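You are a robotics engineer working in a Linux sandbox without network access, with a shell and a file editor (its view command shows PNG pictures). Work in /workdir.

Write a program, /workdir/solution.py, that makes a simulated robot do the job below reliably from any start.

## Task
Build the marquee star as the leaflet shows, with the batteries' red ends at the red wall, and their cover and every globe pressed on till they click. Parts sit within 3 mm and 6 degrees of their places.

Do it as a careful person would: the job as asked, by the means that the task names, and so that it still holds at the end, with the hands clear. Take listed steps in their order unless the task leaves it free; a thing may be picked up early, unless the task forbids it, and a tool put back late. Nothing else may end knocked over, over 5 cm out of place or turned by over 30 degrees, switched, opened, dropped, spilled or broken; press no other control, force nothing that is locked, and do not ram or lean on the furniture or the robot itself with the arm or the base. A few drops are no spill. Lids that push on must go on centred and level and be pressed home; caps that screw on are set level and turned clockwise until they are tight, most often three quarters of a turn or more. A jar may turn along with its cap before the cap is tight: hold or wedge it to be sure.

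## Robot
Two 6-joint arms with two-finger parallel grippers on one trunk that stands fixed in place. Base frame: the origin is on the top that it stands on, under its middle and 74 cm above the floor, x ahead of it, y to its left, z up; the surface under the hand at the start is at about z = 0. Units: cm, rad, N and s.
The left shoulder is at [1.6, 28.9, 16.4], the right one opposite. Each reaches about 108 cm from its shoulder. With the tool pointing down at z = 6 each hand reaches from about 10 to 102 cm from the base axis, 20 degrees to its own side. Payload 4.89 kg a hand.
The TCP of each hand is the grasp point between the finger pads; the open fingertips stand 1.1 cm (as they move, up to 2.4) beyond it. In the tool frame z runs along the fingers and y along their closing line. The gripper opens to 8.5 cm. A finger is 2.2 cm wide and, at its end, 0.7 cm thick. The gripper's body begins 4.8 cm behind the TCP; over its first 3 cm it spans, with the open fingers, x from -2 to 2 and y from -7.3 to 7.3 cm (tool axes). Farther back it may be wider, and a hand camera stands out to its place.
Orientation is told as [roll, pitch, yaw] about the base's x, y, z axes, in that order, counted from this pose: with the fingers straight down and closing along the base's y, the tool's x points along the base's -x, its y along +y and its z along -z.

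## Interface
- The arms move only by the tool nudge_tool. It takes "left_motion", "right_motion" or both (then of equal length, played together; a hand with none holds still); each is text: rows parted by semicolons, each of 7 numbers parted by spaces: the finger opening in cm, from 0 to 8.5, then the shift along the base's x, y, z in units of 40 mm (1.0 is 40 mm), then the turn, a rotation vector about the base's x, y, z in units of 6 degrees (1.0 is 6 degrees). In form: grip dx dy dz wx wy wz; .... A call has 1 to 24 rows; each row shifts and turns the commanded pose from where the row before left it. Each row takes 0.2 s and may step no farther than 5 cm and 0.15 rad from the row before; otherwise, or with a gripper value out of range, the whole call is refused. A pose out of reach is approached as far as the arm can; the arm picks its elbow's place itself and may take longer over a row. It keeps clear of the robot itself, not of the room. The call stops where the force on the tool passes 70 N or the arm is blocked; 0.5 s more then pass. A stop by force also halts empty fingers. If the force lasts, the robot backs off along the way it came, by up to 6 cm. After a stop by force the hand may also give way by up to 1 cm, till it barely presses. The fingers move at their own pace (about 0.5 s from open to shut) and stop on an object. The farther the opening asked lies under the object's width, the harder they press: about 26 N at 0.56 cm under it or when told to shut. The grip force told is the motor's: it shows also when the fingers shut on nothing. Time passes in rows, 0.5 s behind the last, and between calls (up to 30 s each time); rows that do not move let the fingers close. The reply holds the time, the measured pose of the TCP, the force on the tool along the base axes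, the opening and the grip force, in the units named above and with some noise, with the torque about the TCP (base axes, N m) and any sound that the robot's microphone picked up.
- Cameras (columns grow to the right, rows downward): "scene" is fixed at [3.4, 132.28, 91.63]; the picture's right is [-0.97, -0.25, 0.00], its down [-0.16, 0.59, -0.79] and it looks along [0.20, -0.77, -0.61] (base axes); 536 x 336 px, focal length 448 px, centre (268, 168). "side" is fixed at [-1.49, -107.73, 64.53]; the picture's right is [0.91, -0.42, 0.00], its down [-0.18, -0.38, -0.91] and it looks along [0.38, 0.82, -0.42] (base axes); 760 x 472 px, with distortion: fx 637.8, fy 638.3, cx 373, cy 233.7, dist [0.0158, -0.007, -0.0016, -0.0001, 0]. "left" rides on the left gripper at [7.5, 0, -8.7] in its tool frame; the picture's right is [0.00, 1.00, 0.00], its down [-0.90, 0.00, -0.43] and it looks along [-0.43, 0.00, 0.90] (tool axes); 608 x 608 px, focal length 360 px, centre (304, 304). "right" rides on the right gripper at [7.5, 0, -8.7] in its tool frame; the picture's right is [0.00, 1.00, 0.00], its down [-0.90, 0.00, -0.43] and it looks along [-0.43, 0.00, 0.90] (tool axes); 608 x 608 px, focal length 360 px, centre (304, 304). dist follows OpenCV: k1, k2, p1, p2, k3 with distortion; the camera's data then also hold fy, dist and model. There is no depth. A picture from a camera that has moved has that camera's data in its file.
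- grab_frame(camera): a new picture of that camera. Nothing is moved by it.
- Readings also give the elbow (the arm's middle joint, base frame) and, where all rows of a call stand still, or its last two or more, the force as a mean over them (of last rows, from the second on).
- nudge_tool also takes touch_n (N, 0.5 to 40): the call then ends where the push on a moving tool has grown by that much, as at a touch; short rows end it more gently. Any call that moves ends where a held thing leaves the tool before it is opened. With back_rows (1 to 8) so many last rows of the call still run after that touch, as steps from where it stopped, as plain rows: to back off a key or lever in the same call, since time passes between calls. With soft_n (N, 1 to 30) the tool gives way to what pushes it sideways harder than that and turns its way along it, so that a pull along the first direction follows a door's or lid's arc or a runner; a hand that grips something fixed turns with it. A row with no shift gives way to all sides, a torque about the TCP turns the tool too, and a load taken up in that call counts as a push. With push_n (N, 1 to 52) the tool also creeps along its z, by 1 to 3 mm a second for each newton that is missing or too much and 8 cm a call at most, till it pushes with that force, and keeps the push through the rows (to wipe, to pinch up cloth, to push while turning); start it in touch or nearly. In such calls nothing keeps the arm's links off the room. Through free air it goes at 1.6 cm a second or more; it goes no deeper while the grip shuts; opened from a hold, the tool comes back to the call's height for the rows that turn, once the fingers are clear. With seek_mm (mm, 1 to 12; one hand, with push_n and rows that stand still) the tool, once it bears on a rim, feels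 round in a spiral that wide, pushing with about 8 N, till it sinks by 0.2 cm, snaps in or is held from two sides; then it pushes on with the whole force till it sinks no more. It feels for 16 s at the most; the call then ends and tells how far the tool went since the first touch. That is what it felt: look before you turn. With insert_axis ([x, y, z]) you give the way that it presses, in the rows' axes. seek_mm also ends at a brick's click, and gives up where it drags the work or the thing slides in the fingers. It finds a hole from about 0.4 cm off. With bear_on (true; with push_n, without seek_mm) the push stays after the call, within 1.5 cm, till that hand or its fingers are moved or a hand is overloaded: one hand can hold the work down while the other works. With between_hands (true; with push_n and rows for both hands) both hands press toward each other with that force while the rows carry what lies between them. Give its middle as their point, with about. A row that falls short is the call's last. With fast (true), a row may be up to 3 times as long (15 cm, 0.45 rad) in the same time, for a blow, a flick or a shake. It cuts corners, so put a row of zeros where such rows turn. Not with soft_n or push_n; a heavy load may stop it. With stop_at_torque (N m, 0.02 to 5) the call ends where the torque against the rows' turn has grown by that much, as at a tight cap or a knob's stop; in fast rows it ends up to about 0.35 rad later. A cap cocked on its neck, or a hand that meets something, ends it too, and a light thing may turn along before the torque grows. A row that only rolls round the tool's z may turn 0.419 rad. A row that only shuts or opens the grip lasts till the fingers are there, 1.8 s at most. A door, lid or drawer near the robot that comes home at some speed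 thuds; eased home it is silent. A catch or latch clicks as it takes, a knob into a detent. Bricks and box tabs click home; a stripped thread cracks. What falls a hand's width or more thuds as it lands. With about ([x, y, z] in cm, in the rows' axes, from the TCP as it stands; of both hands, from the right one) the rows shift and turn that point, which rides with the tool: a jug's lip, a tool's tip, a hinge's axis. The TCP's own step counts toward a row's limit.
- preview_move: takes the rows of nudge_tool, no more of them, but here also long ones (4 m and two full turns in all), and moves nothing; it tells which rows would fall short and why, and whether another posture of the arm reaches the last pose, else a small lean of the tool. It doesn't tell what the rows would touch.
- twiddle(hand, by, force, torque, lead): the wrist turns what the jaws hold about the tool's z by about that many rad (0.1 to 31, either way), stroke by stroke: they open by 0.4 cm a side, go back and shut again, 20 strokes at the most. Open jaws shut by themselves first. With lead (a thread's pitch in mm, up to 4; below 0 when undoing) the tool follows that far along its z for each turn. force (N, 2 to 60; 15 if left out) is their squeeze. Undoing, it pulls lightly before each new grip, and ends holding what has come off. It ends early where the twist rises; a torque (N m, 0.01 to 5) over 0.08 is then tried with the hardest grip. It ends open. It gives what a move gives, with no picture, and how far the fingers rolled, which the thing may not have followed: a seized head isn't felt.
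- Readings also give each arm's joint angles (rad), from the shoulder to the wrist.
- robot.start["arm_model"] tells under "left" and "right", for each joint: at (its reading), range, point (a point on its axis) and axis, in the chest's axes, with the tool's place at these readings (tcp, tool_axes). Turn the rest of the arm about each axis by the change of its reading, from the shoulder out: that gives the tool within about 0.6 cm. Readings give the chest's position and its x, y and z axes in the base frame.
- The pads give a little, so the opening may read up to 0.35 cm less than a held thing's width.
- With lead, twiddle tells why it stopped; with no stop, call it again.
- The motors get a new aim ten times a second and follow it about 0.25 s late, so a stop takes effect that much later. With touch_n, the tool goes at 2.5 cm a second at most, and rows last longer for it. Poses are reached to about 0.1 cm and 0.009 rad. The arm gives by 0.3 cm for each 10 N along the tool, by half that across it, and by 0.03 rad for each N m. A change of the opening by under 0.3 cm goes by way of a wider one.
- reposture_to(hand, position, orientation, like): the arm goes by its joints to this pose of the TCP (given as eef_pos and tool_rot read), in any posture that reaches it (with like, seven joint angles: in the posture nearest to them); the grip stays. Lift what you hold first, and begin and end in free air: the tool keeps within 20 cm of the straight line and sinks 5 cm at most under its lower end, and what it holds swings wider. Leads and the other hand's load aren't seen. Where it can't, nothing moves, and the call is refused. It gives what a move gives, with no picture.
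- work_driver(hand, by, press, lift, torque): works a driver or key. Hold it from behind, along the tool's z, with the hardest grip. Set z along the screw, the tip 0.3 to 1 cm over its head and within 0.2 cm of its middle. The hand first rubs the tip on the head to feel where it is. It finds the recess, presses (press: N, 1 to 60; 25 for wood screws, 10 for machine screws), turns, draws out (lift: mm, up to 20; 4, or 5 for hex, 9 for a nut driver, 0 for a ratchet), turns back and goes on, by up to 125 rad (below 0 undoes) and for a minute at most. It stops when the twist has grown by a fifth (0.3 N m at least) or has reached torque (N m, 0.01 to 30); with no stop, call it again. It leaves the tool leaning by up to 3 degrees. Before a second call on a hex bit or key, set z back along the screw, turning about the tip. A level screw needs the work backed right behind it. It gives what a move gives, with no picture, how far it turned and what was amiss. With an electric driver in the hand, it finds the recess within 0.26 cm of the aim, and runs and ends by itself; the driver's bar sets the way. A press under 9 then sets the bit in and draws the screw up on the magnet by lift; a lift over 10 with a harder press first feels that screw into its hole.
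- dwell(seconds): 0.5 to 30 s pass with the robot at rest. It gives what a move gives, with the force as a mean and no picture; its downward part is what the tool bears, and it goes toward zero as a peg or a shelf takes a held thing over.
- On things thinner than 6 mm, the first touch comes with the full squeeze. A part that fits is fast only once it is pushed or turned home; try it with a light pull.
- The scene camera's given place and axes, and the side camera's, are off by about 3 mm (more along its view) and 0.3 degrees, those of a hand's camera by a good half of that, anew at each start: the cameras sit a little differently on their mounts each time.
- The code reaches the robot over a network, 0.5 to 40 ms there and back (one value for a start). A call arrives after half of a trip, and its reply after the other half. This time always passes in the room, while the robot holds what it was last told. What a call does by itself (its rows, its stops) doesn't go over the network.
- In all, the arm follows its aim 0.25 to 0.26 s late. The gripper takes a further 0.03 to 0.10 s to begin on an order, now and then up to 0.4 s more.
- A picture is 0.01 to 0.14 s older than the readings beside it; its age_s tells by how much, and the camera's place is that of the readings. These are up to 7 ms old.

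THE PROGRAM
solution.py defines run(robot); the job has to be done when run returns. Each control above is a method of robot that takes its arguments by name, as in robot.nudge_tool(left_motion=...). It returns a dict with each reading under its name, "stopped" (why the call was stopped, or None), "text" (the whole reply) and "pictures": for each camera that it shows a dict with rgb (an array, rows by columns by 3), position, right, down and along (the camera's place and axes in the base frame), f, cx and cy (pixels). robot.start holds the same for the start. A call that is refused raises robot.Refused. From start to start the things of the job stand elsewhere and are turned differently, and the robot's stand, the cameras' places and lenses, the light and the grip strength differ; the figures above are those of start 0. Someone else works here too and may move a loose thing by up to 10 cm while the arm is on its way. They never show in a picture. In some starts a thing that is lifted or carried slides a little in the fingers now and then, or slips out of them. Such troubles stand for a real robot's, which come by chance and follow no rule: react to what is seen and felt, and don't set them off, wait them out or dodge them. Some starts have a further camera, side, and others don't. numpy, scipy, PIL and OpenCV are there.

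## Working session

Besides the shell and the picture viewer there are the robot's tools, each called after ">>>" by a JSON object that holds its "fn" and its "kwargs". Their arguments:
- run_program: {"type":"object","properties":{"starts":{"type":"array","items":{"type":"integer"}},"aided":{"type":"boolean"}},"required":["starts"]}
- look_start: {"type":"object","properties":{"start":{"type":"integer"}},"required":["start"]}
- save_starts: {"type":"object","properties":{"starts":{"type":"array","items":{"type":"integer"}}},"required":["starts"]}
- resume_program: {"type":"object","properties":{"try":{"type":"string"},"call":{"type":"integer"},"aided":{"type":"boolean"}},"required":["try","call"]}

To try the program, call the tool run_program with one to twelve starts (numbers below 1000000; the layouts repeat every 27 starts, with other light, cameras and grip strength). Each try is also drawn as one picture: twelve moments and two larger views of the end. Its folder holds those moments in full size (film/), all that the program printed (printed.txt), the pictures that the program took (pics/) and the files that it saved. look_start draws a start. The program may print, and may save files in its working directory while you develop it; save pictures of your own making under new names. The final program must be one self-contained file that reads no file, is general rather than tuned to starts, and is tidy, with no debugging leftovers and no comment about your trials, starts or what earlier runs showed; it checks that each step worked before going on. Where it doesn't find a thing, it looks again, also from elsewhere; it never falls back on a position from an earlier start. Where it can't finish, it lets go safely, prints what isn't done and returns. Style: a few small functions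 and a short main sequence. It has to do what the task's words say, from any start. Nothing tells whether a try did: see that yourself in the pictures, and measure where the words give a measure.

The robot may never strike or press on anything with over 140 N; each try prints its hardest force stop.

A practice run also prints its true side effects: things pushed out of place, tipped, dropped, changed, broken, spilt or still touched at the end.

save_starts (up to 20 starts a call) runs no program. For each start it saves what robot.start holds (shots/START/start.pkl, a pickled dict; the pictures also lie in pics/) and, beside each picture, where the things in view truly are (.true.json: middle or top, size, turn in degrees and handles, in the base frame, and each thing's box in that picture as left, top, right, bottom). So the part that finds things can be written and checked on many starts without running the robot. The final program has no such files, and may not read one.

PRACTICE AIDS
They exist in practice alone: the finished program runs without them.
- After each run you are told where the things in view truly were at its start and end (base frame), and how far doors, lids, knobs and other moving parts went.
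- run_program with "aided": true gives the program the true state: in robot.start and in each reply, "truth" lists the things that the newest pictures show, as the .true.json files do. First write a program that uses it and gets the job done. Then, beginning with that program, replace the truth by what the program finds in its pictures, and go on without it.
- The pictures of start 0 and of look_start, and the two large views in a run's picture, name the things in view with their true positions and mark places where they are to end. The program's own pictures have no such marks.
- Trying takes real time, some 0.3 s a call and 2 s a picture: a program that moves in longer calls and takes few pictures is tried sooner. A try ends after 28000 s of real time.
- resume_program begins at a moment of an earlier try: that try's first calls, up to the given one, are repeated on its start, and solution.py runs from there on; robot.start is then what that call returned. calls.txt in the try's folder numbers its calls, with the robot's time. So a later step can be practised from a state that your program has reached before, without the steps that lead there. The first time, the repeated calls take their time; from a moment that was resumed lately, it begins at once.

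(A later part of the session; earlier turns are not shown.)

```bash
cd /workdir; ls; cat mk.sh; wc -l src/*; cat src/a_head.py src/b_arm.py
```

```text
__pycache__
dev
mk.sh
pics
runs
shots
solution.py
src
start0
summ.py
summ2.py
v
#!/bin/sh
cd /workdir; cat src/[a-z]_*.py > solution.py; [ "$1" = final ] || cat dev/dbg.py >> solution.py; python -m py_compile solution.py; wc -l solution.py
  164 src/a_head.py
  138 src/b_arm.py
  195 src/c_vision.py
  143 src/d_find.py
  191 src/e_bench.py
  159 src/f_steps.py
  990 total
"""Builds the marquee star: batteries, cover, face, white globes, pink globes.

Lengths are in cm, angles in rad. A pose is [x, y, z, yaw, pitch]. The right hand fits the
small parts and the left hand the face. Everything is found with the two hand cameras.
"""
import contextlib
import copy
import itertools
from dataclasses import dataclass, replace

import cv2
import numpy as np
from scipy import ndimage
from scipy.optimize import least_squares
from scipy.spatial import KDTree
from scipy.spatial.transform import Rotation

deg = np.radians
PI = np.pi


# ---------------------------------------------------------------- geometry

def wrap(angle, period=2 * PI):
    return (angle + period / 2) % period - period / 2


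def heading(angle):
    return np.stack([np.cos(angle), np.sin(angle)], -1)


def bearing(vector):
    return np.arctan2(vector[1], vector[0])


def gap(a, b):
    """The distance between two places, seen from above."""
    return np.linalg.norm(np.asarray(a)[..., :2] - np.asarray(b)[..., :2], axis=-1)


def turned(yaw, pitch=0.0, roll=0.0):
    (cy, cp, cr), (sy, sp, sr) = np.cos([yaw, pitch, roll]), np.sin([yaw, pitch, roll])
    return np.array([[cy * cp, -sy, cy * sp], [sy * cp, cy, sy * sp], [-sp, 0, cp]]) @ [[1, 0, 0], [0, cr, -sr], [0, sr, cr]]


def facing(direction):
    """Axes whose z points this way."""
    return turned(bearing(direction), np.arctan2(np.hypot(*direction[:2]), direction[2]))


def tool_axes(pose):
    return turned(*pose[3:]) * [-1, 1, -1]


def placed(points, pose):
    """Points of a thing's own frame in the base frame."""
    return np.asarray(points) @ turned(*pose[3:]).T + pose[:3]


def at_height(pose, z):
    return np.r_[pose[:2], z, pose[3:]]


def backed(pose, distance):
    """The pose, moved back along the fingers."""
    return np.r_[placed([0, 0, distance], pose), pose[3:]]


def star_corners(tip, notch):
    return np.c_[heading(np.arange(10) * PI / 5) * np.tile([tip, notch], 5)[:, None], np.zeros(10)]


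def box_corners(length, width, heights=(0,)):
    return np.array([[x * length / 2, y * width / 2, z] for z in heights
                     for x, y in ((1, 1), (-1, 1), (-1, -1), (1, -1))])


def circle(radius, z=0.0, count=32):
    return np.c_[radius * heading(np.arange(count) * 2 * PI / count), np.full(count, z)]


def along_edges(corners, spacing):
    """Points along a closed polygon, and the direction of its edge at each."""
    edges = np.roll(corners, -1, 0) - corners
    ends = np.cumsum(np.linalg.norm(edges, axis=1))
    way = np.arange(spacing / 2, ends[-1], spacing)
    index = np.searchsorted(ends, way)
    unit = edges[index] / np.linalg.norm(edges[index], axis=1)[:, None]
    return corners[index] + edges[index] - unit * (ends[index] - way)[:, None], unit


def spheres(points, radius):
    return np.c_[points, np.full(len(points), radius)]


# ---------------------------------------------------------------- the robot and the kit

BASES = {'left': np.array([6.0, 42.0]), 'right': np.array([6.0, -42.0])}
ARM_OFFSET, WRIST_HEIGHT, FINGERTIP = 13.3, 24.2, 2.35
SURVEY_HEIGHT, CARRY_HEIGHT = 32.0, 12.0
PARKING = {'left': (42, 60), 'right': (48, -42)}
# Where each hand looks at the table from: x, y, and its turn and lean in degrees
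STATIONS = {'left': [(48, 25, 0, 0), (36, 25, 0, 15), (50, 52, 0, 0), (42, 60, 0, 20)],
            'right': [(52, -40, 0, 0), (40, -44, 15, 20), (32, -18, 20, 20), (22, -2, -30, 20),
                      (36, 12, -50, 15), (48, -12, -20, 0)]}

LEAFLET_SIZE = np.array([19.3, 42.0, 26.5])
RIM, BALL, NECK_END, LYING = 4.72, 1.3, 2.05, deg(73)
RIM_OUTSIDE, RIM_INSIDE, FACE = star_corners(15.48, 7.9), star_corners(14.62, 7.465), star_corners(14.43, 7.36)
LEDS = star_corners(10.27, 5.18)
BATTERY = np.vstack([circle(0.725, end) for end in (-2.4, 2.4)])[:, ::-1]
COVER = box_corners(5.9, 5.2, (-0.25, 0))
NECK = np.vstack([circle(0.7, -1), circle(0.7, -NECK_END)])


@dataclass
class Kind:
    """How a kind of part is handled. Its origin is the middle of its plate's top, of its ball or of its axis."""
    rest: float  # the origin's height when it stands on the table
    grip: float  # the height of the gripped point over the origin
    room: float  # the room for the fingertips under that point
    widths: tuple  # between the pads: in the proper grip, and crosswise
    turns: int  # in how many turns it fits its place
    entry: float  # a part that touches higher than this over its seat has missed the opening
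    force: float  # presses it home
    solid: np.ndarray  # spheres that fill it

    @property
    def radius(self):
        return max(gap(self.solid, [0, 0]) + self.solid[:, 3])


GLOBE = Kind(2.05, 0, 1.3, (2.5, 2.5), 24, 0.4, 16, np.array([[0, 0, 0, BALL], [0, 0, -1.4, 0.7]]))
KINDS = {
    'battery': Kind(0.725, 0, 0.7, (1.45, 4.9), 1, 1.05, 20, spheres(np.outer(np.arange(-2, 3), [0.9, 0, 0]), 0.75)),
    'cover': Kind(0.3, 0.4, 0.45, (1.17, 3.4), 2, 0.6, 14,
                  np.r_[spheres(along_edges(COVER[4:], 0.5)[0], 0.1), spheres(box_corners(2.6, 0.4), 0.8)]),
    'face': Kind(0.4, 0.65, 0.7, (3.4, 3.4), 5, 0.4, 0,
                 np.r_[spheres(along_edges(FACE, 0.7)[0], 0.1), [[0, 0, 0, 2]]]),
    'white globe': GLOBE, 'pink globe': GLOBE}
BODY = np.r_[spheres(along_edges(star_corners(15.05, 7.7), 0.5)[0] + [0, 0, RIM - 0.3], 0.35),
             spheres(LEDS + [0, 0, 3], 0.85), spheres(LEDS + [0, 0, 4.4], 0.3),
             spheres(along_edges(box_corners(5.2, 5.9, [2.2]), 0.5)[0], 0.25)]


@dataclass(eq=False)
class Part:
    """A battery's yaw points to its red end; a lying globe has a pitch, and its neck points away from its yaw."""
    name: str
    pose: np.ndarray
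    quality: float = 1.0


# The leaflet's steps, in the body's frame: x points to a tip, and the red wall lies toward -y
STEPS = [Part('battery', np.array([-1.345, 0, 1.7, -PI / 2, 0])),
         Part('battery', np.array([1.345, 0, 1.7, -PI / 2, 0])),
         Part('cover', np.array([0, 0, 2.75, PI / 2, 0])),
         Part('face', np.array([0, 0, 4.0, 0, 0])),
         *[Part('white globe', np.r_[led[:2], 6.0, 0, 0]) for led in LEDS[1::2]],
         *[Part('pink globe', np.r_[led[:2], 6.0, 0, 0]) for led in LEDS[0::2]]]


class Trouble(Exception):
    """An attempt has failed."""


# ---------------------------------------------------------------- moving

@dataclass
class Hold:
    """How a part sits between the fingers."""
    name: str
    width: float
    offset: np.ndarray  # its origin in the tool's frame
    turn: float  # its yaw less the hand's
    lean: float  # the hand's pitch when it is put down
    rest: float  # the height of its origin when it is put down
    ready: bool  # whether it can be fitted in this grip

    def hand_pose(self, origin, yaw):
        """The hand's pose that brings the part to this place and yaw."""
        pose = np.r_[origin, yaw - self.turn, self.lean]
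        return np.r_[origin - tool_axes(pose) @ self.offset, pose[3:]]


class Arm:
    """One arm. It keeps count of the commanded pose (aim, aim_axes), from which all rows start."""

    def __init__(self, robot, side):
        self.robot, self.side, self.base, self.camera = robot, side, BASES[side], Camera()
        self.read(robot.start)
        self.grip, self.hold, self.clicked = 8.5, None, False
        self.aim = self.wound(np.r_[self.pos, bearing(self.axes[:, 1]) - PI / 2, 0])
        self.aim_axes = self.axes

    def read(self, reply):
        self.pos = np.array(reply[self.side + '_eef_pos'], float)
        self.axes = Rotation.from_euler('xyz', reply[self.side + '_tool_rot']).as_matrix() * [-1, 1, -1]
        self.opening = reply[self.side + '_opening']

    def look(self):
        return View(self.robot.grab_frame(camera=self.side)['pictures'][self.side], self.camera, self.opening)

    def wrist(self, pose):
        return backed(pose, WRIST_HEIGHT)[:2] - self.base

    def twist(self, pose):
        """How far the last joint is from the middle of its range at this pose."""
        skew = np.arcsin(min(1.0, ARM_OFFSET / np.linalg.norm(self.wrist(pose))))
        return pose[3] - bearing(self.wrist(pose)) - np.sign(self.base[1]) * skew

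    def wound(self, pose):
        """The same pose, with the yaw that lies within the last joint's range."""
        twist = self.twist(pose)
        return pose + [0, 0, 0, wrap(twist) - twist, 0]

    def at_ease(self, pose):
        return abs(wrap(self.twist(pose))) < 2.8 and np.linalg.norm(self.wrist(pose)) > 21

    def station(self, x, y, turn=0, lean=0, z=SURVEY_HEIGHT):
        """The pose at this place whose yaw is so many degrees from the middle of the last joint's range."""
        return np.array([x, y, z, deg(turn) - self.twist(np.array([x, y, z, 0, 0])), deg(lean)])

    def rows(self, poses):
        """The rows that lead from the commanded pose through these poses."""
        rows, pos, axes = [], self.aim[:3], self.aim_axes
        for pose in poses:
            turn = Rotation.from_matrix(tool_axes(pose) @ axes.T).as_rotvec() / deg(6)
            rows.append(' '.join('%.5f' % v for v in [self.grip, *(pose[:3] - pos) / 4, *turn]))
            pos, axes = pose[:3], tool_axes(pose)
        return {self.side + '_motion': '; '.join(rows)}

    def reaches(self, poses):
        try:
            return 'every row is in reach' in self.robot.preview_move(**self.rows(poses))['text']
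        except self.robot.Refused:
            return False

    def send(self, poses, **options):
        """Makes one call, and tells whether it ran to its end."""
        reply = self.robot.nudge_tool(**self.rows(poses), **options)
        self.read(reply)
        self.clicked |= 'snap' in reply['text']
        short = 'out of reach' in reply['text']
        end = np.array(poses[-1], float)
        if short or reply['stopped']:
            way = np.concatenate([np.linspace(a, b, 20) for a, b in zip([self.aim, *poses], poses)])
            end = min(way, key=lambda p: np.linalg.norm(p[:3] - self.pos) + np.linalg.norm(tool_axes(p) - self.axes))
        self.aim, self.aim_axes = end, tool_axes(end)
        if short or 'is now the measured one' in reply['text']:
            self.aim[:3], self.aim_axes = self.pos, self.axes
        if self.hold and self.opening < self.hold.width - 0.6:
            name, self.hold = self.hold.name, None
            raise Trouble(f'the {name} left the fingers')
        return not (short or reply['stopped'])

    def move(self, *poses, step=3.0, rest=0, **options):
        """Goes through the poses in rows of at most step cm, and then rests for some rows."""
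        way = [self.aim]
        for pose in poses:
            change = pose - way[-1]
            count = max(1, np.linalg.norm(change[:3]) / step, np.linalg.norm(change[3:]) / 0.12)
            way += list(np.linspace(way[-1], pose, int(np.ceil(count)) + 1)[1:])
        way = way[1:] + way[-1:] * rest
        if not all(self.send(way[i:i + 24], **options) for i in range(0, len(way), 24)):
            return False
        if rest:
            error = self.pos - self.aim[:3]
            self.aim[:3] += error * np.where(abs(error) > 0.2, 0.8, 0.1)
        return True

        self.grip = opening
        self.send([self.aim])

    def let_go(self):
        width, self.hold = self.hold.width, None
        self.set_grip(width + (0.6 if width < 2 else 1.0))

    def withdraw(self):
        """Goes back along the fingers to the height for travelling."""
        if self.aim[2] < CARRY_HEIGHT - 0.5:
            self.move(backed(self.aim, min(10, CARRY_HEIGHT - self.aim[2])), step=1.5)

    def route(self, goal, leaflet):
        """Poses that lead to goal. The hand travels upright, well away from the robot and the leaflet."""
        if gap(self.aim, goal) < 4 and np.linalg.norm(goal[3:] - self.aim[3:]) < 0.5:
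            return [goal]
        way = np.linspace(self.aim, goal, 9)
        sag = KINDS[self.hold.name].radius * abs(np.sin(self.hold.lean)) if self.hold else 0
        way[:, 2], way[:, 4] = max(self.aim[2], goal[2], CARRY_HEIGHT + sag), 0
        for pose in way:
            if leaflet and pose[2] < SURVEY_HEIGHT - 1:
                pose[:2] = leaflet.pushed_off(pose[:2], 11)
            for centre, radius in ((np.zeros(2), 20), (self.base, 32)):
                pose[:2] = centre + (pose[:2] - centre) * max(1, radius / gap(pose, centre))
        return [*way, goal]

    def travel(self, goal, leaflet):
        self.withdraw()
        if not self.move(*self.route(goal, leaflet), step=4, rest=2):
            raise Trouble(f'the {self.side} hand was stopped on its way')
```

```bash
cd /workdir; cat src/c_vision.py src/d_find.py
```

```text
# ---------------------------------------------------------------- seeing

CELL = 0.25
GRID = np.mgrid[-10:82:CELL, -66:86:CELL].transpose(1, 2, 0)
BRIGHT, TEALNESS = np.array([0.33, 0.34, 0.33]), np.array([-1.0, 1.0, 0.0])
CONTRAST = np.array([[0.3, 1.2, 0], [0.3, -1.2, -1.2], [0.3, 0, 1.2]])
# Colours, as the logarithms of purple over green and of red over blue, counted from the mat's
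MAT, PINK, GREY, WOOD, RED, GREEN, TEAL, HIDDEN = range(8)
TINTS = [(MAT, 0, 0), (PINK, 0.14, 0.23), (PINK, -0.02, 0.17), (GREY, -0.22, 0.09), (GREY, -0.22, 0.02),
         (WOOD, -0.28, 0.37), (RED, 0.25, 0.5), (RED, 0.02, 0.45), (GREEN, -0.58, 0.04), (TEAL, -0.48, -0.2)]


class Camera:
    """What is learnt about a hand camera: how it sits on its mount, and how it shows the mat."""

    def __init__(self):
        self.mount, self.calibrated = np.zeros(6), False
        self.mat = np.array([0.2, -0.06])


class View:
    """One picture of a hand camera, with a colour label for each pixel."""

    def __init__(self, picture, camera, opening):
        self.camera, self.rgb = camera, picture['rgb'].astype(np.float32)
        self.f, self.middle = picture['f'], np.array([picture['cx'], picture['cy']]) - 0.5
        self.given = np.array(picture['position']), np.array([picture[k] for k in ('right', 'down', 'along')])
        self.set_mount(camera.mount)
        red, green, blue = np.log(cv2.GaussianBlur(self.rgb, (0, 0), 0.8) + 3).transpose(2, 0, 1)
        tint = np.dstack([(red + blue) / 2 - green, (red - blue) / 2])
        purple = (abs(tint - camera.mat) < [0.11, 0.13]).all(2)
        if purple.mean() > 0.1:
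            camera.mat = np.median(tint[purple], axis=0)
        misses = [((tint - np.float32(camera.mat + shift)) ** 2).sum(2) for _, *shift in TINTS]
        self.painted = np.uint8([label for label, *_ in TINTS])[np.argmin(misses, 0)]
        self.glare = (self.rgb[..., 0] > 230) & np.isin(self.painted, (MAT, GREY))
        self.painted[self.glare] = GREY
        self.colour = self.painted.copy()
        inner = 12.7 * opening - 6
        finger = np.array([[inner, 323], [inner + 70, 328], [inner + 110, 395], [310, 415], [310, 610],
                           [0, 610], [0, 515], [inner, 515]])
        for side in (-1, 1):
            self.hide(finger * [side, 1] + [self.middle[0], 0])

    def hide(self, polygon):
        cv2.fillPoly(self.colour, [np.int32(polygon)], HIDDEN)

    def only(self, *colours):
        """The same view, bright in these colours and black elsewhere."""
        view = copy.copy(self)
        view.rgb = np.float32(100 * ndimage.binary_dilation(np.isin(self.painted, colours)))[..., None].repeat(3, 2)
        return view

    def set_mount(self, mount):
        position, axes = self.given
        self.eye, self.axes = position + mount[:3] @ axes, cv2.Rodrigues(mount[3:])[0] @ axes

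    def pixel(self, points):
        seen = (points - self.eye) @ self.axes.T
        return self.middle + self.f * seen[..., :2] / np.maximum(seen[..., 2:], 0.1)

    def on_level(self, point, z):
        """Where the line of sight through a point meets the level z."""
        return self.eye + (point - self.eye) * (z - self.eye[2]) / (point[..., 2:] - self.eye[2])

    def ray(self, pixels):
        return np.c_[(pixels - self.middle) / self.f, np.ones(len(pixels))] @ self.axes

    def colour_at(self, points):
        pixels = np.float32(self.pixel(np.atleast_3d(points.T).T).clip(-9, 9999))
        found = cv2.remap(self.colour, pixels, None, cv2.INTER_NEAREST, borderValue=HIDDEN)
        return found.reshape(points.shape[:-1])

    def share(self, points, *colours):
        return np.isin(self.colour_at(points), colours).mean()

    def apart(self, points, centre):
        """How far the line of sight through each of the points passes from centre."""
        sight = (points - self.eye) / np.linalg.norm(points - self.eye, axis=1)[:, None]
        return np.linalg.norm(np.cross(centre - self.eye, sight), axis=1)

    def from_above(self, z):
        return self.colour_at(np.dstack([GRID, np.full(GRID.shape[:2], z)]))

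    def edges(self, points, tangents, reach, shade):
        """The best edge within reach pixels across each outline point: its place, normal and strength.

        With a shade (weights of red, green and blue), only edges count where it falls to the right."""
        at = self.pixel(points)
        along = self.pixel(points + 1e-3 * tangents) - at
        along /= np.linalg.norm(along, axis=1)[:, None] + 1e-12
        across = np.c_[-along[:, 1], along[:, 0]]
        steps = np.arange(-reach - 2, reach + 2.1, 0.25)
        line = at[:, None] + steps[:, None] * across[:, None]
        profile = sum(cv2.remap(self.rgb, np.float32(line + k * along[:, None]), None, cv2.INTER_LINEAR)
                      for k in (-1, 0, 1)) / 3
        slope = ndimage.gaussian_filter1d(profile, 3, axis=1, order=1) * 4
        slope = np.linalg.norm(slope @ CONTRAST, axis=2) if shade is None else -slope @ shade
        best = (slope * np.exp(-0.3 * (steps / reach) ** 2))[:, 7:-7].argmax(1) + 7
        before, peak, after = (slope[np.arange(len(at)), best + k] for k in (-1, 0, 1))
        shift = steps[best] + 0.25 * np.clip((before - after) / (2 * (before - 2 * peak + after) - 1e-9), -1, 1)
        return at + shift[:, None] * across, across, np.where(abs(steps[best]) <= reach, peak, 0)


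def rim_outline(view, pose):
    """Both edges of the body's rim, without the faint one above a wall that faces the camera."""
    outer, outer_way = along_edges(RIM_OUTSIDE, 0.4)
    inner, inner_way = along_edges(RIM_INSIDE, 0.4)
    eye = (view.eye - pose[:3]) @ turned(*pose[3:])
    sharp = np.cross(outer_way, eye - outer)[:, 2] > 0
    return np.vstack([outer[sharp], inner]), np.vstack([outer_way[sharp], -inner_way])


def face_outline(view, pose):
    return along_edges(FACE, 0.3)


def ball_outline(view, pose):
    sight = (view.eye - pose[:3]) @ turned(*pose[3:])
    sine = BALL / np.linalg.norm(sight)
    return along_edges(circle(BALL * np.sqrt(1 - sine ** 2), BALL * sine, 96) @ facing(sight).T, 0.08)


def hull_outline(corners, spacing=0.1):
    """The outline of a convex thing with these corners."""
    def outline(view, pose):
        hull = cv2.convexHull(np.float32(view.pixel(placed(corners, pose))), clockwise=True, returnPoints=False)
        return along_edges(corners[hull[:, 0]], spacing)
    return outline


def globe_outline(view, pose):
    """The outlines of the ball and of the neck, as far as each leaves the other free."""
    ball, ball_way = ball_outline(view, pose)
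    neck, neck_way = hull_outline(NECK, 0.06)(view, pose)
    free = np.r_[view.apart(placed(ball, pose), placed([0, 0, -1.5], pose)) > 0.78,
                 view.apart(placed(neck, pose), pose[:3]) > BALL + 0.06]
    return np.vstack([ball, neck])[free], np.vstack([ball_way, neck_way])[free]


def fit(views, outline, guess, spread, reaches=(5, 3, 2), shade=None, mount=()):
    """Fits an outline to the pictures' edges; gives the pose and the share of the outline in sight that agrees.

    spread tells how far each number may be off, 0 for a fixed one; with spreads for the camera's mount, it is fitted too."""
    size, spread = len(guess), np.r_[spread, mount]
    start = np.r_[guess, views[0].camera.mount]
    free, values = np.flatnonzero(spread), start.copy()

    def misses(numbers):
        values[free] = numbers
        result = []
        for view, own, found, across in sightings:
            if len(mount):
                view.set_mount(values[size:])
            result.append(((view.pixel(placed(own, values[:size])) - found) * across).sum(1))
        miss = np.concatenate(result) / 0.5
        return np.r_[np.sign(miss) * np.sqrt(np.log1p(miss ** 2)), (numbers - start[free]) / spread[free]]

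    for reach in reaches:
        sightings, count = [], 0
        for view in views:
            own, tangents = outline(view, values[:size])
            points = placed(own, values[:size])
            found, across, strength = view.edges(points, tangents @ turned(*values[3:size]).T, reach, shade)
            shown = view.colour_at(points) != HIDDEN
            keep = shown & (strength > 2.5)
            sightings.append((view, own[keep], found[keep], across[keep]))
            count += shown.sum()
        best = least_squares(misses, values[free], method='lm', x_scale=spread[free], ftol=1e-4)
        agreeing = (abs(misses(best.x)[:-len(free)]) < 1.2).sum()
    views[0].camera.mount = values[size:]
    return values[:size], agreeing / max(count, 30)


def share_from_above(views, colours, z):
    """For each cell of the table, the share of the views of it that show one of the colours."""
    maps = np.array([view.from_above(z) for view in views])
    seen = (maps != HIDDEN).sum(0)
    return np.float32(np.where(seen, np.isin(maps, colours).sum(0) / np.maximum(seen, 1), 0.4))


def matches(image, corners, yaws, margin, least):
    """Places [x, y, yaw], best first, where the polygon is filled in the map and its margin is empty."""
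    size = int((np.linalg.norm(corners, axis=1).max() + margin) / CELL) + 2
    scores = []
    for yaw in yaws:
        inside = np.zeros((2 * size + 1,) * 2, np.uint8)
        cv2.fillPoly(inside, [np.int32(np.round((corners @ turned(yaw).T)[:, 1::-1] / CELL + size))], 1)
        around = (ndimage.distance_transform_edt(1 - inside) * CELL <= margin) & (inside == 0)
        scores.append(cv2.filter2D(image, -1, np.float32(inside / inside.sum() - around / around.sum())))
    best, which = np.max(scores, 0), np.argmax(scores, 0)
    peaks = np.argwhere((best == ndimage.maximum_filter(best, 9)) & (best > least))
    return [np.r_[GRID[i, j], yaws[which[i, j]]] for i, j in sorted(peaks, key=lambda p: -best[tuple(p)])]


# ---------------------------------------------------------------- finding

@dataclass
class Leaflet:
    """The leaflet's easel: the middle of its front edge on the table, and the direction in which it leans."""
    pose: np.ndarray

    def own(self, point):
        return (point[:2] - self.pose[:2]) @ turned(self.pose[3])[:2, :2]

    def covers(self, point):
        x, y = self.own(point)
        return x > 0 and abs(y) < LEAFLET_SIZE[1] / 2 + 0.5

    def pushed_off(self, point, margin):
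        """The nearest point before or beside the easel that keeps this margin."""
        x, y = self.own(point)
        half = LEAFLET_SIZE[1] / 2 + margin
        if x > -margin and abs(y) < half:
            x, y = (-margin, y) if x + margin < half - abs(y) else (x, np.sign(y) * half)
        return placed([x, y, 0], self.pose)[:2]

    def solid(self):
        depth, width, height = LEAFLET_SIZE
        back, side, up = np.mgrid[0:depth:1.0, -width / 2:width / 2 + 0.1:1.0, 0:height:1.0]
        inside = up <= back * np.tan(deg(63))
        shell = np.stack([back, side, up], -1)[inside & ~ndimage.binary_erosion(inside)]
        return spheres(placed(shell, self.pose), 0.5)


def find_leaflet(views):
    """The leaflet has a straight front edge on the mat, and teal stars on the slope behind it."""
    covered = np.float32(share_from_above(views, [MAT], 0) < 0.45)
    front = box_corners(8, LEAFLET_SIZE[1]) + [4, 0, 0]
    up, side = np.mgrid[1:10:0.5, -20:20:0.5].reshape(2, -1)
    for x, y, yaw in matches(covered, front, deg(np.arange(-40, 41, 2)), 2.5, 0.3):
        pose = np.array([x, y, 0, yaw, 0])
        colours = np.array([view.colour_at(placed(np.c_[up / 2, side, up], pose)) for view in views])
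        seen = (colours != HIDDEN).sum()
        if np.isin(colours, [GREY, TEAL]).sum() > 0.8 * seen and (colours == TEAL).sum() > 0.015 * seen:
            return Leaflet(np.r_[placed([-0.5, 0, 0], pose), yaw, 0])
    raise Trouble('the leaflet is not in sight')


def stars(views, colour, z):
    """Rough poses of large stars of this colour, the best first."""
    found = matches(share_from_above(views, [colour], z), FACE, deg(np.arange(0, 72, 3)), 3, 0.45)
    return [np.array([x, y, z, yaw, 0]) for x, y, yaw in found]


def fit_rim(views, guess, reaches=(10, 5, 2), mount=()):
    return fit(views, rim_outline, at_height(guess, RIM), [0.5, 0.5, 0, 0.03, 0], reaches, BRIGHT, mount)


def red_wall_yaw(views, star):
    """Of the body's five turns, the one that has the red wall on its right."""
    wall = np.array([[x, -2.8, z] for x in np.linspace(-2.2, 2.2, 12) for z in (1.8, 2.1, 2.39)])
    yaws = star[3] + np.arange(5) * 2 * PI / 5
    red = [sum(view.share(placed(wall, [*star[:2], 0, yaw, 0]), RED) for view in views) for yaw in yaws]
    if max(red) < 0.3:
        raise Trouble('the red wall is not in sight')
    return yaws[np.argmax(red)]


def globe_pose(view, centre, colours):
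    """Tells by the neck whether a globe stands or lies, and which way."""
    spots = np.vstack([circle(r, z, 10) for r in (0.25, 0.55) for z in (-1.3, -1.6, -1.9)])
    flanks = np.array([[0, side, z] for side in (-1.05, 1.05) for z in (-1.3, -1.6, -1.9)] + [[0, 0, -2.8]])

    def evidence(pose):
        neck = placed(spots, pose)
        shown = (2 * np.isin(view.colour_at(neck), colours) - 1)[view.apart(neck, centre) > BALL + 0.06].sum()
        return shown - (30 * view.share(placed(flanks, pose), *colours) + 5 if pose[4] else 0)

    yaws = deg(np.arange(0, 360, 4))
    scores = np.array([evidence(np.r_[centre, yaw, LYING]) for yaw in yaws])
    if scores.max() <= max(0, evidence(np.r_[centre, 0, 0])):
        return np.r_[centre, 0, 0]
    pose = np.r_[centre, bearing(np.maximum(scores - 0.7 * scores.max(), 0) @ heading(yaws)), LYING]
    return fit([view], globe_outline, pose, [0, 0, 0, 0.2, 0], (4, 2))[0]


def find_globes(view):
    pink = ndimage.binary_fill_holes(ndimage.binary_opening((view.colour == PINK) | view.glare, iterations=2))
    for mask in (pink, view.colour == GREY):
        depth = cv2.distanceTransform(np.uint8(mask), cv2.DIST_L2, 5)
        peaks, count = ndimage.label((depth == ndimage.maximum_filter(depth, 9)) & (depth > 5))
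        for row, column in ndimage.center_of_mass(depth, peaks, range(1, count + 1)):
            ray = view.ray(np.array([[column, row]]))[0]
            distance = view.f * BALL / (depth[round(row), round(column)] + 0.5)
            level = (2.2 - view.eye[2]) / min(ray[2], -1e-3)
            if not 0.7 < distance / level < 1.3 or level > 60:
                continue
            guess = np.r_[view.eye + ray * np.clip(distance, 0.7 * level, 1.05 * level), 0, 0]
            pose, quality = fit([view], ball_outline, guess, [3, 3, 3, 0, 0], (4, 2, 1.5))
            inside = pose[:3] + np.vstack([circle(r, 0, 16) for r in (0.5, 0.8, 1.1)]) @ view.axes
            around = pose[:3] + circle(1.7) @ view.axes
            name, colours = ('pink globe', [PINK, RED]) if view.share(inside, PINK) > 0.2 else ('white globe', [GREY])
            if quality > 0.65 and view.share(inside, GREY, *colours) > 0.85 and view.share(around, HIDDEN) < 0.2:
                yield Part(name, globe_pose(view, pose[:3], colours), quality)


def fit_battery(view, guess, spread):
    """Fits a battery to the green and red in the picture; its quality is the share of it that is rightly coloured."""
    pose, _ = fit([view.only(GREEN, RED)], hull_outline(BATTERY), guess, spread, (14, 7, 3), BRIGHT)
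    body, band = (placed(np.mgrid[a:b:0.2, -0.3:0.31:0.3, 0.2:0.3].reshape(3, -1).T, pose) for a, b in ((-2, 0.7), (1.6, 2.1)))
    return pose, min(view.share(body, GREEN), view.share(band, RED))


def find_batteries(view):
    labels, count = ndimage.label(ndimage.binary_closing(view.colour == GREEN))
    for label in np.flatnonzero(np.bincount(labels.flat)[1:] > 100) + 1:
        points = view.on_level(view.eye + view.ray(np.argwhere(labels == label)[:, ::-1]), 0.725)
        middle, way = points.mean(0), np.linalg.eigh(np.cov(points.T))[1][:, 2]
        ends = [view.share(middle + np.linspace(1.6, 3.0, 8)[:, None] * sign * way, RED) for sign in (1, -1)]
        way = way * np.sign(ends[0] - ends[1])
        if max(ends) > 0.2 and 0.7 < np.std(points @ way) < 1.8:
            pose, quality = fit_battery(view, np.r_[middle + 0.5 * way, bearing(way), 0], [1, 1, 0, 0.2, 0])
            if quality > 0.5:
                yield Part('battery', pose, quality)


def find_covers(view):
    grey = share_from_above([view], [GREY], 0.3)
    for x, y, yaw in matches(grey, COVER[4:], deg(np.arange(0, 180, 10)), 0.8, 0.5)[:3]:
        fits = [fit([view], hull_outline(COVER), [x, y, 0.3, yaw + turn, 0], [1, 1, 0.5, 0.2, 0], (8, 4, 2))
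                for turn in (0, PI / 2)]
        pose, quality = max(fits, key=lambda result: result[1])
        if quality > 0.87 and view.share(placed(along_edges(COVER[4:], 0.3)[0], pose), HIDDEN) < 0.25:
            yield Part('cover', pose, quality)


def find_faces(view):
    for guess in stars([view], TEAL, 0.4)[:1]:
        pose, quality = fit([view], face_outline, guess, [1, 1, 0.5, 0.1, 0], (10, 5, 2), TEALNESS)
        if quality > 0.7:
            yield Part('face', pose, quality)


FINDERS = {'battery': find_batteries, 'cover': find_covers, 'face': find_faces,
           'white globe': find_globes, 'pink globe': find_globes}
```

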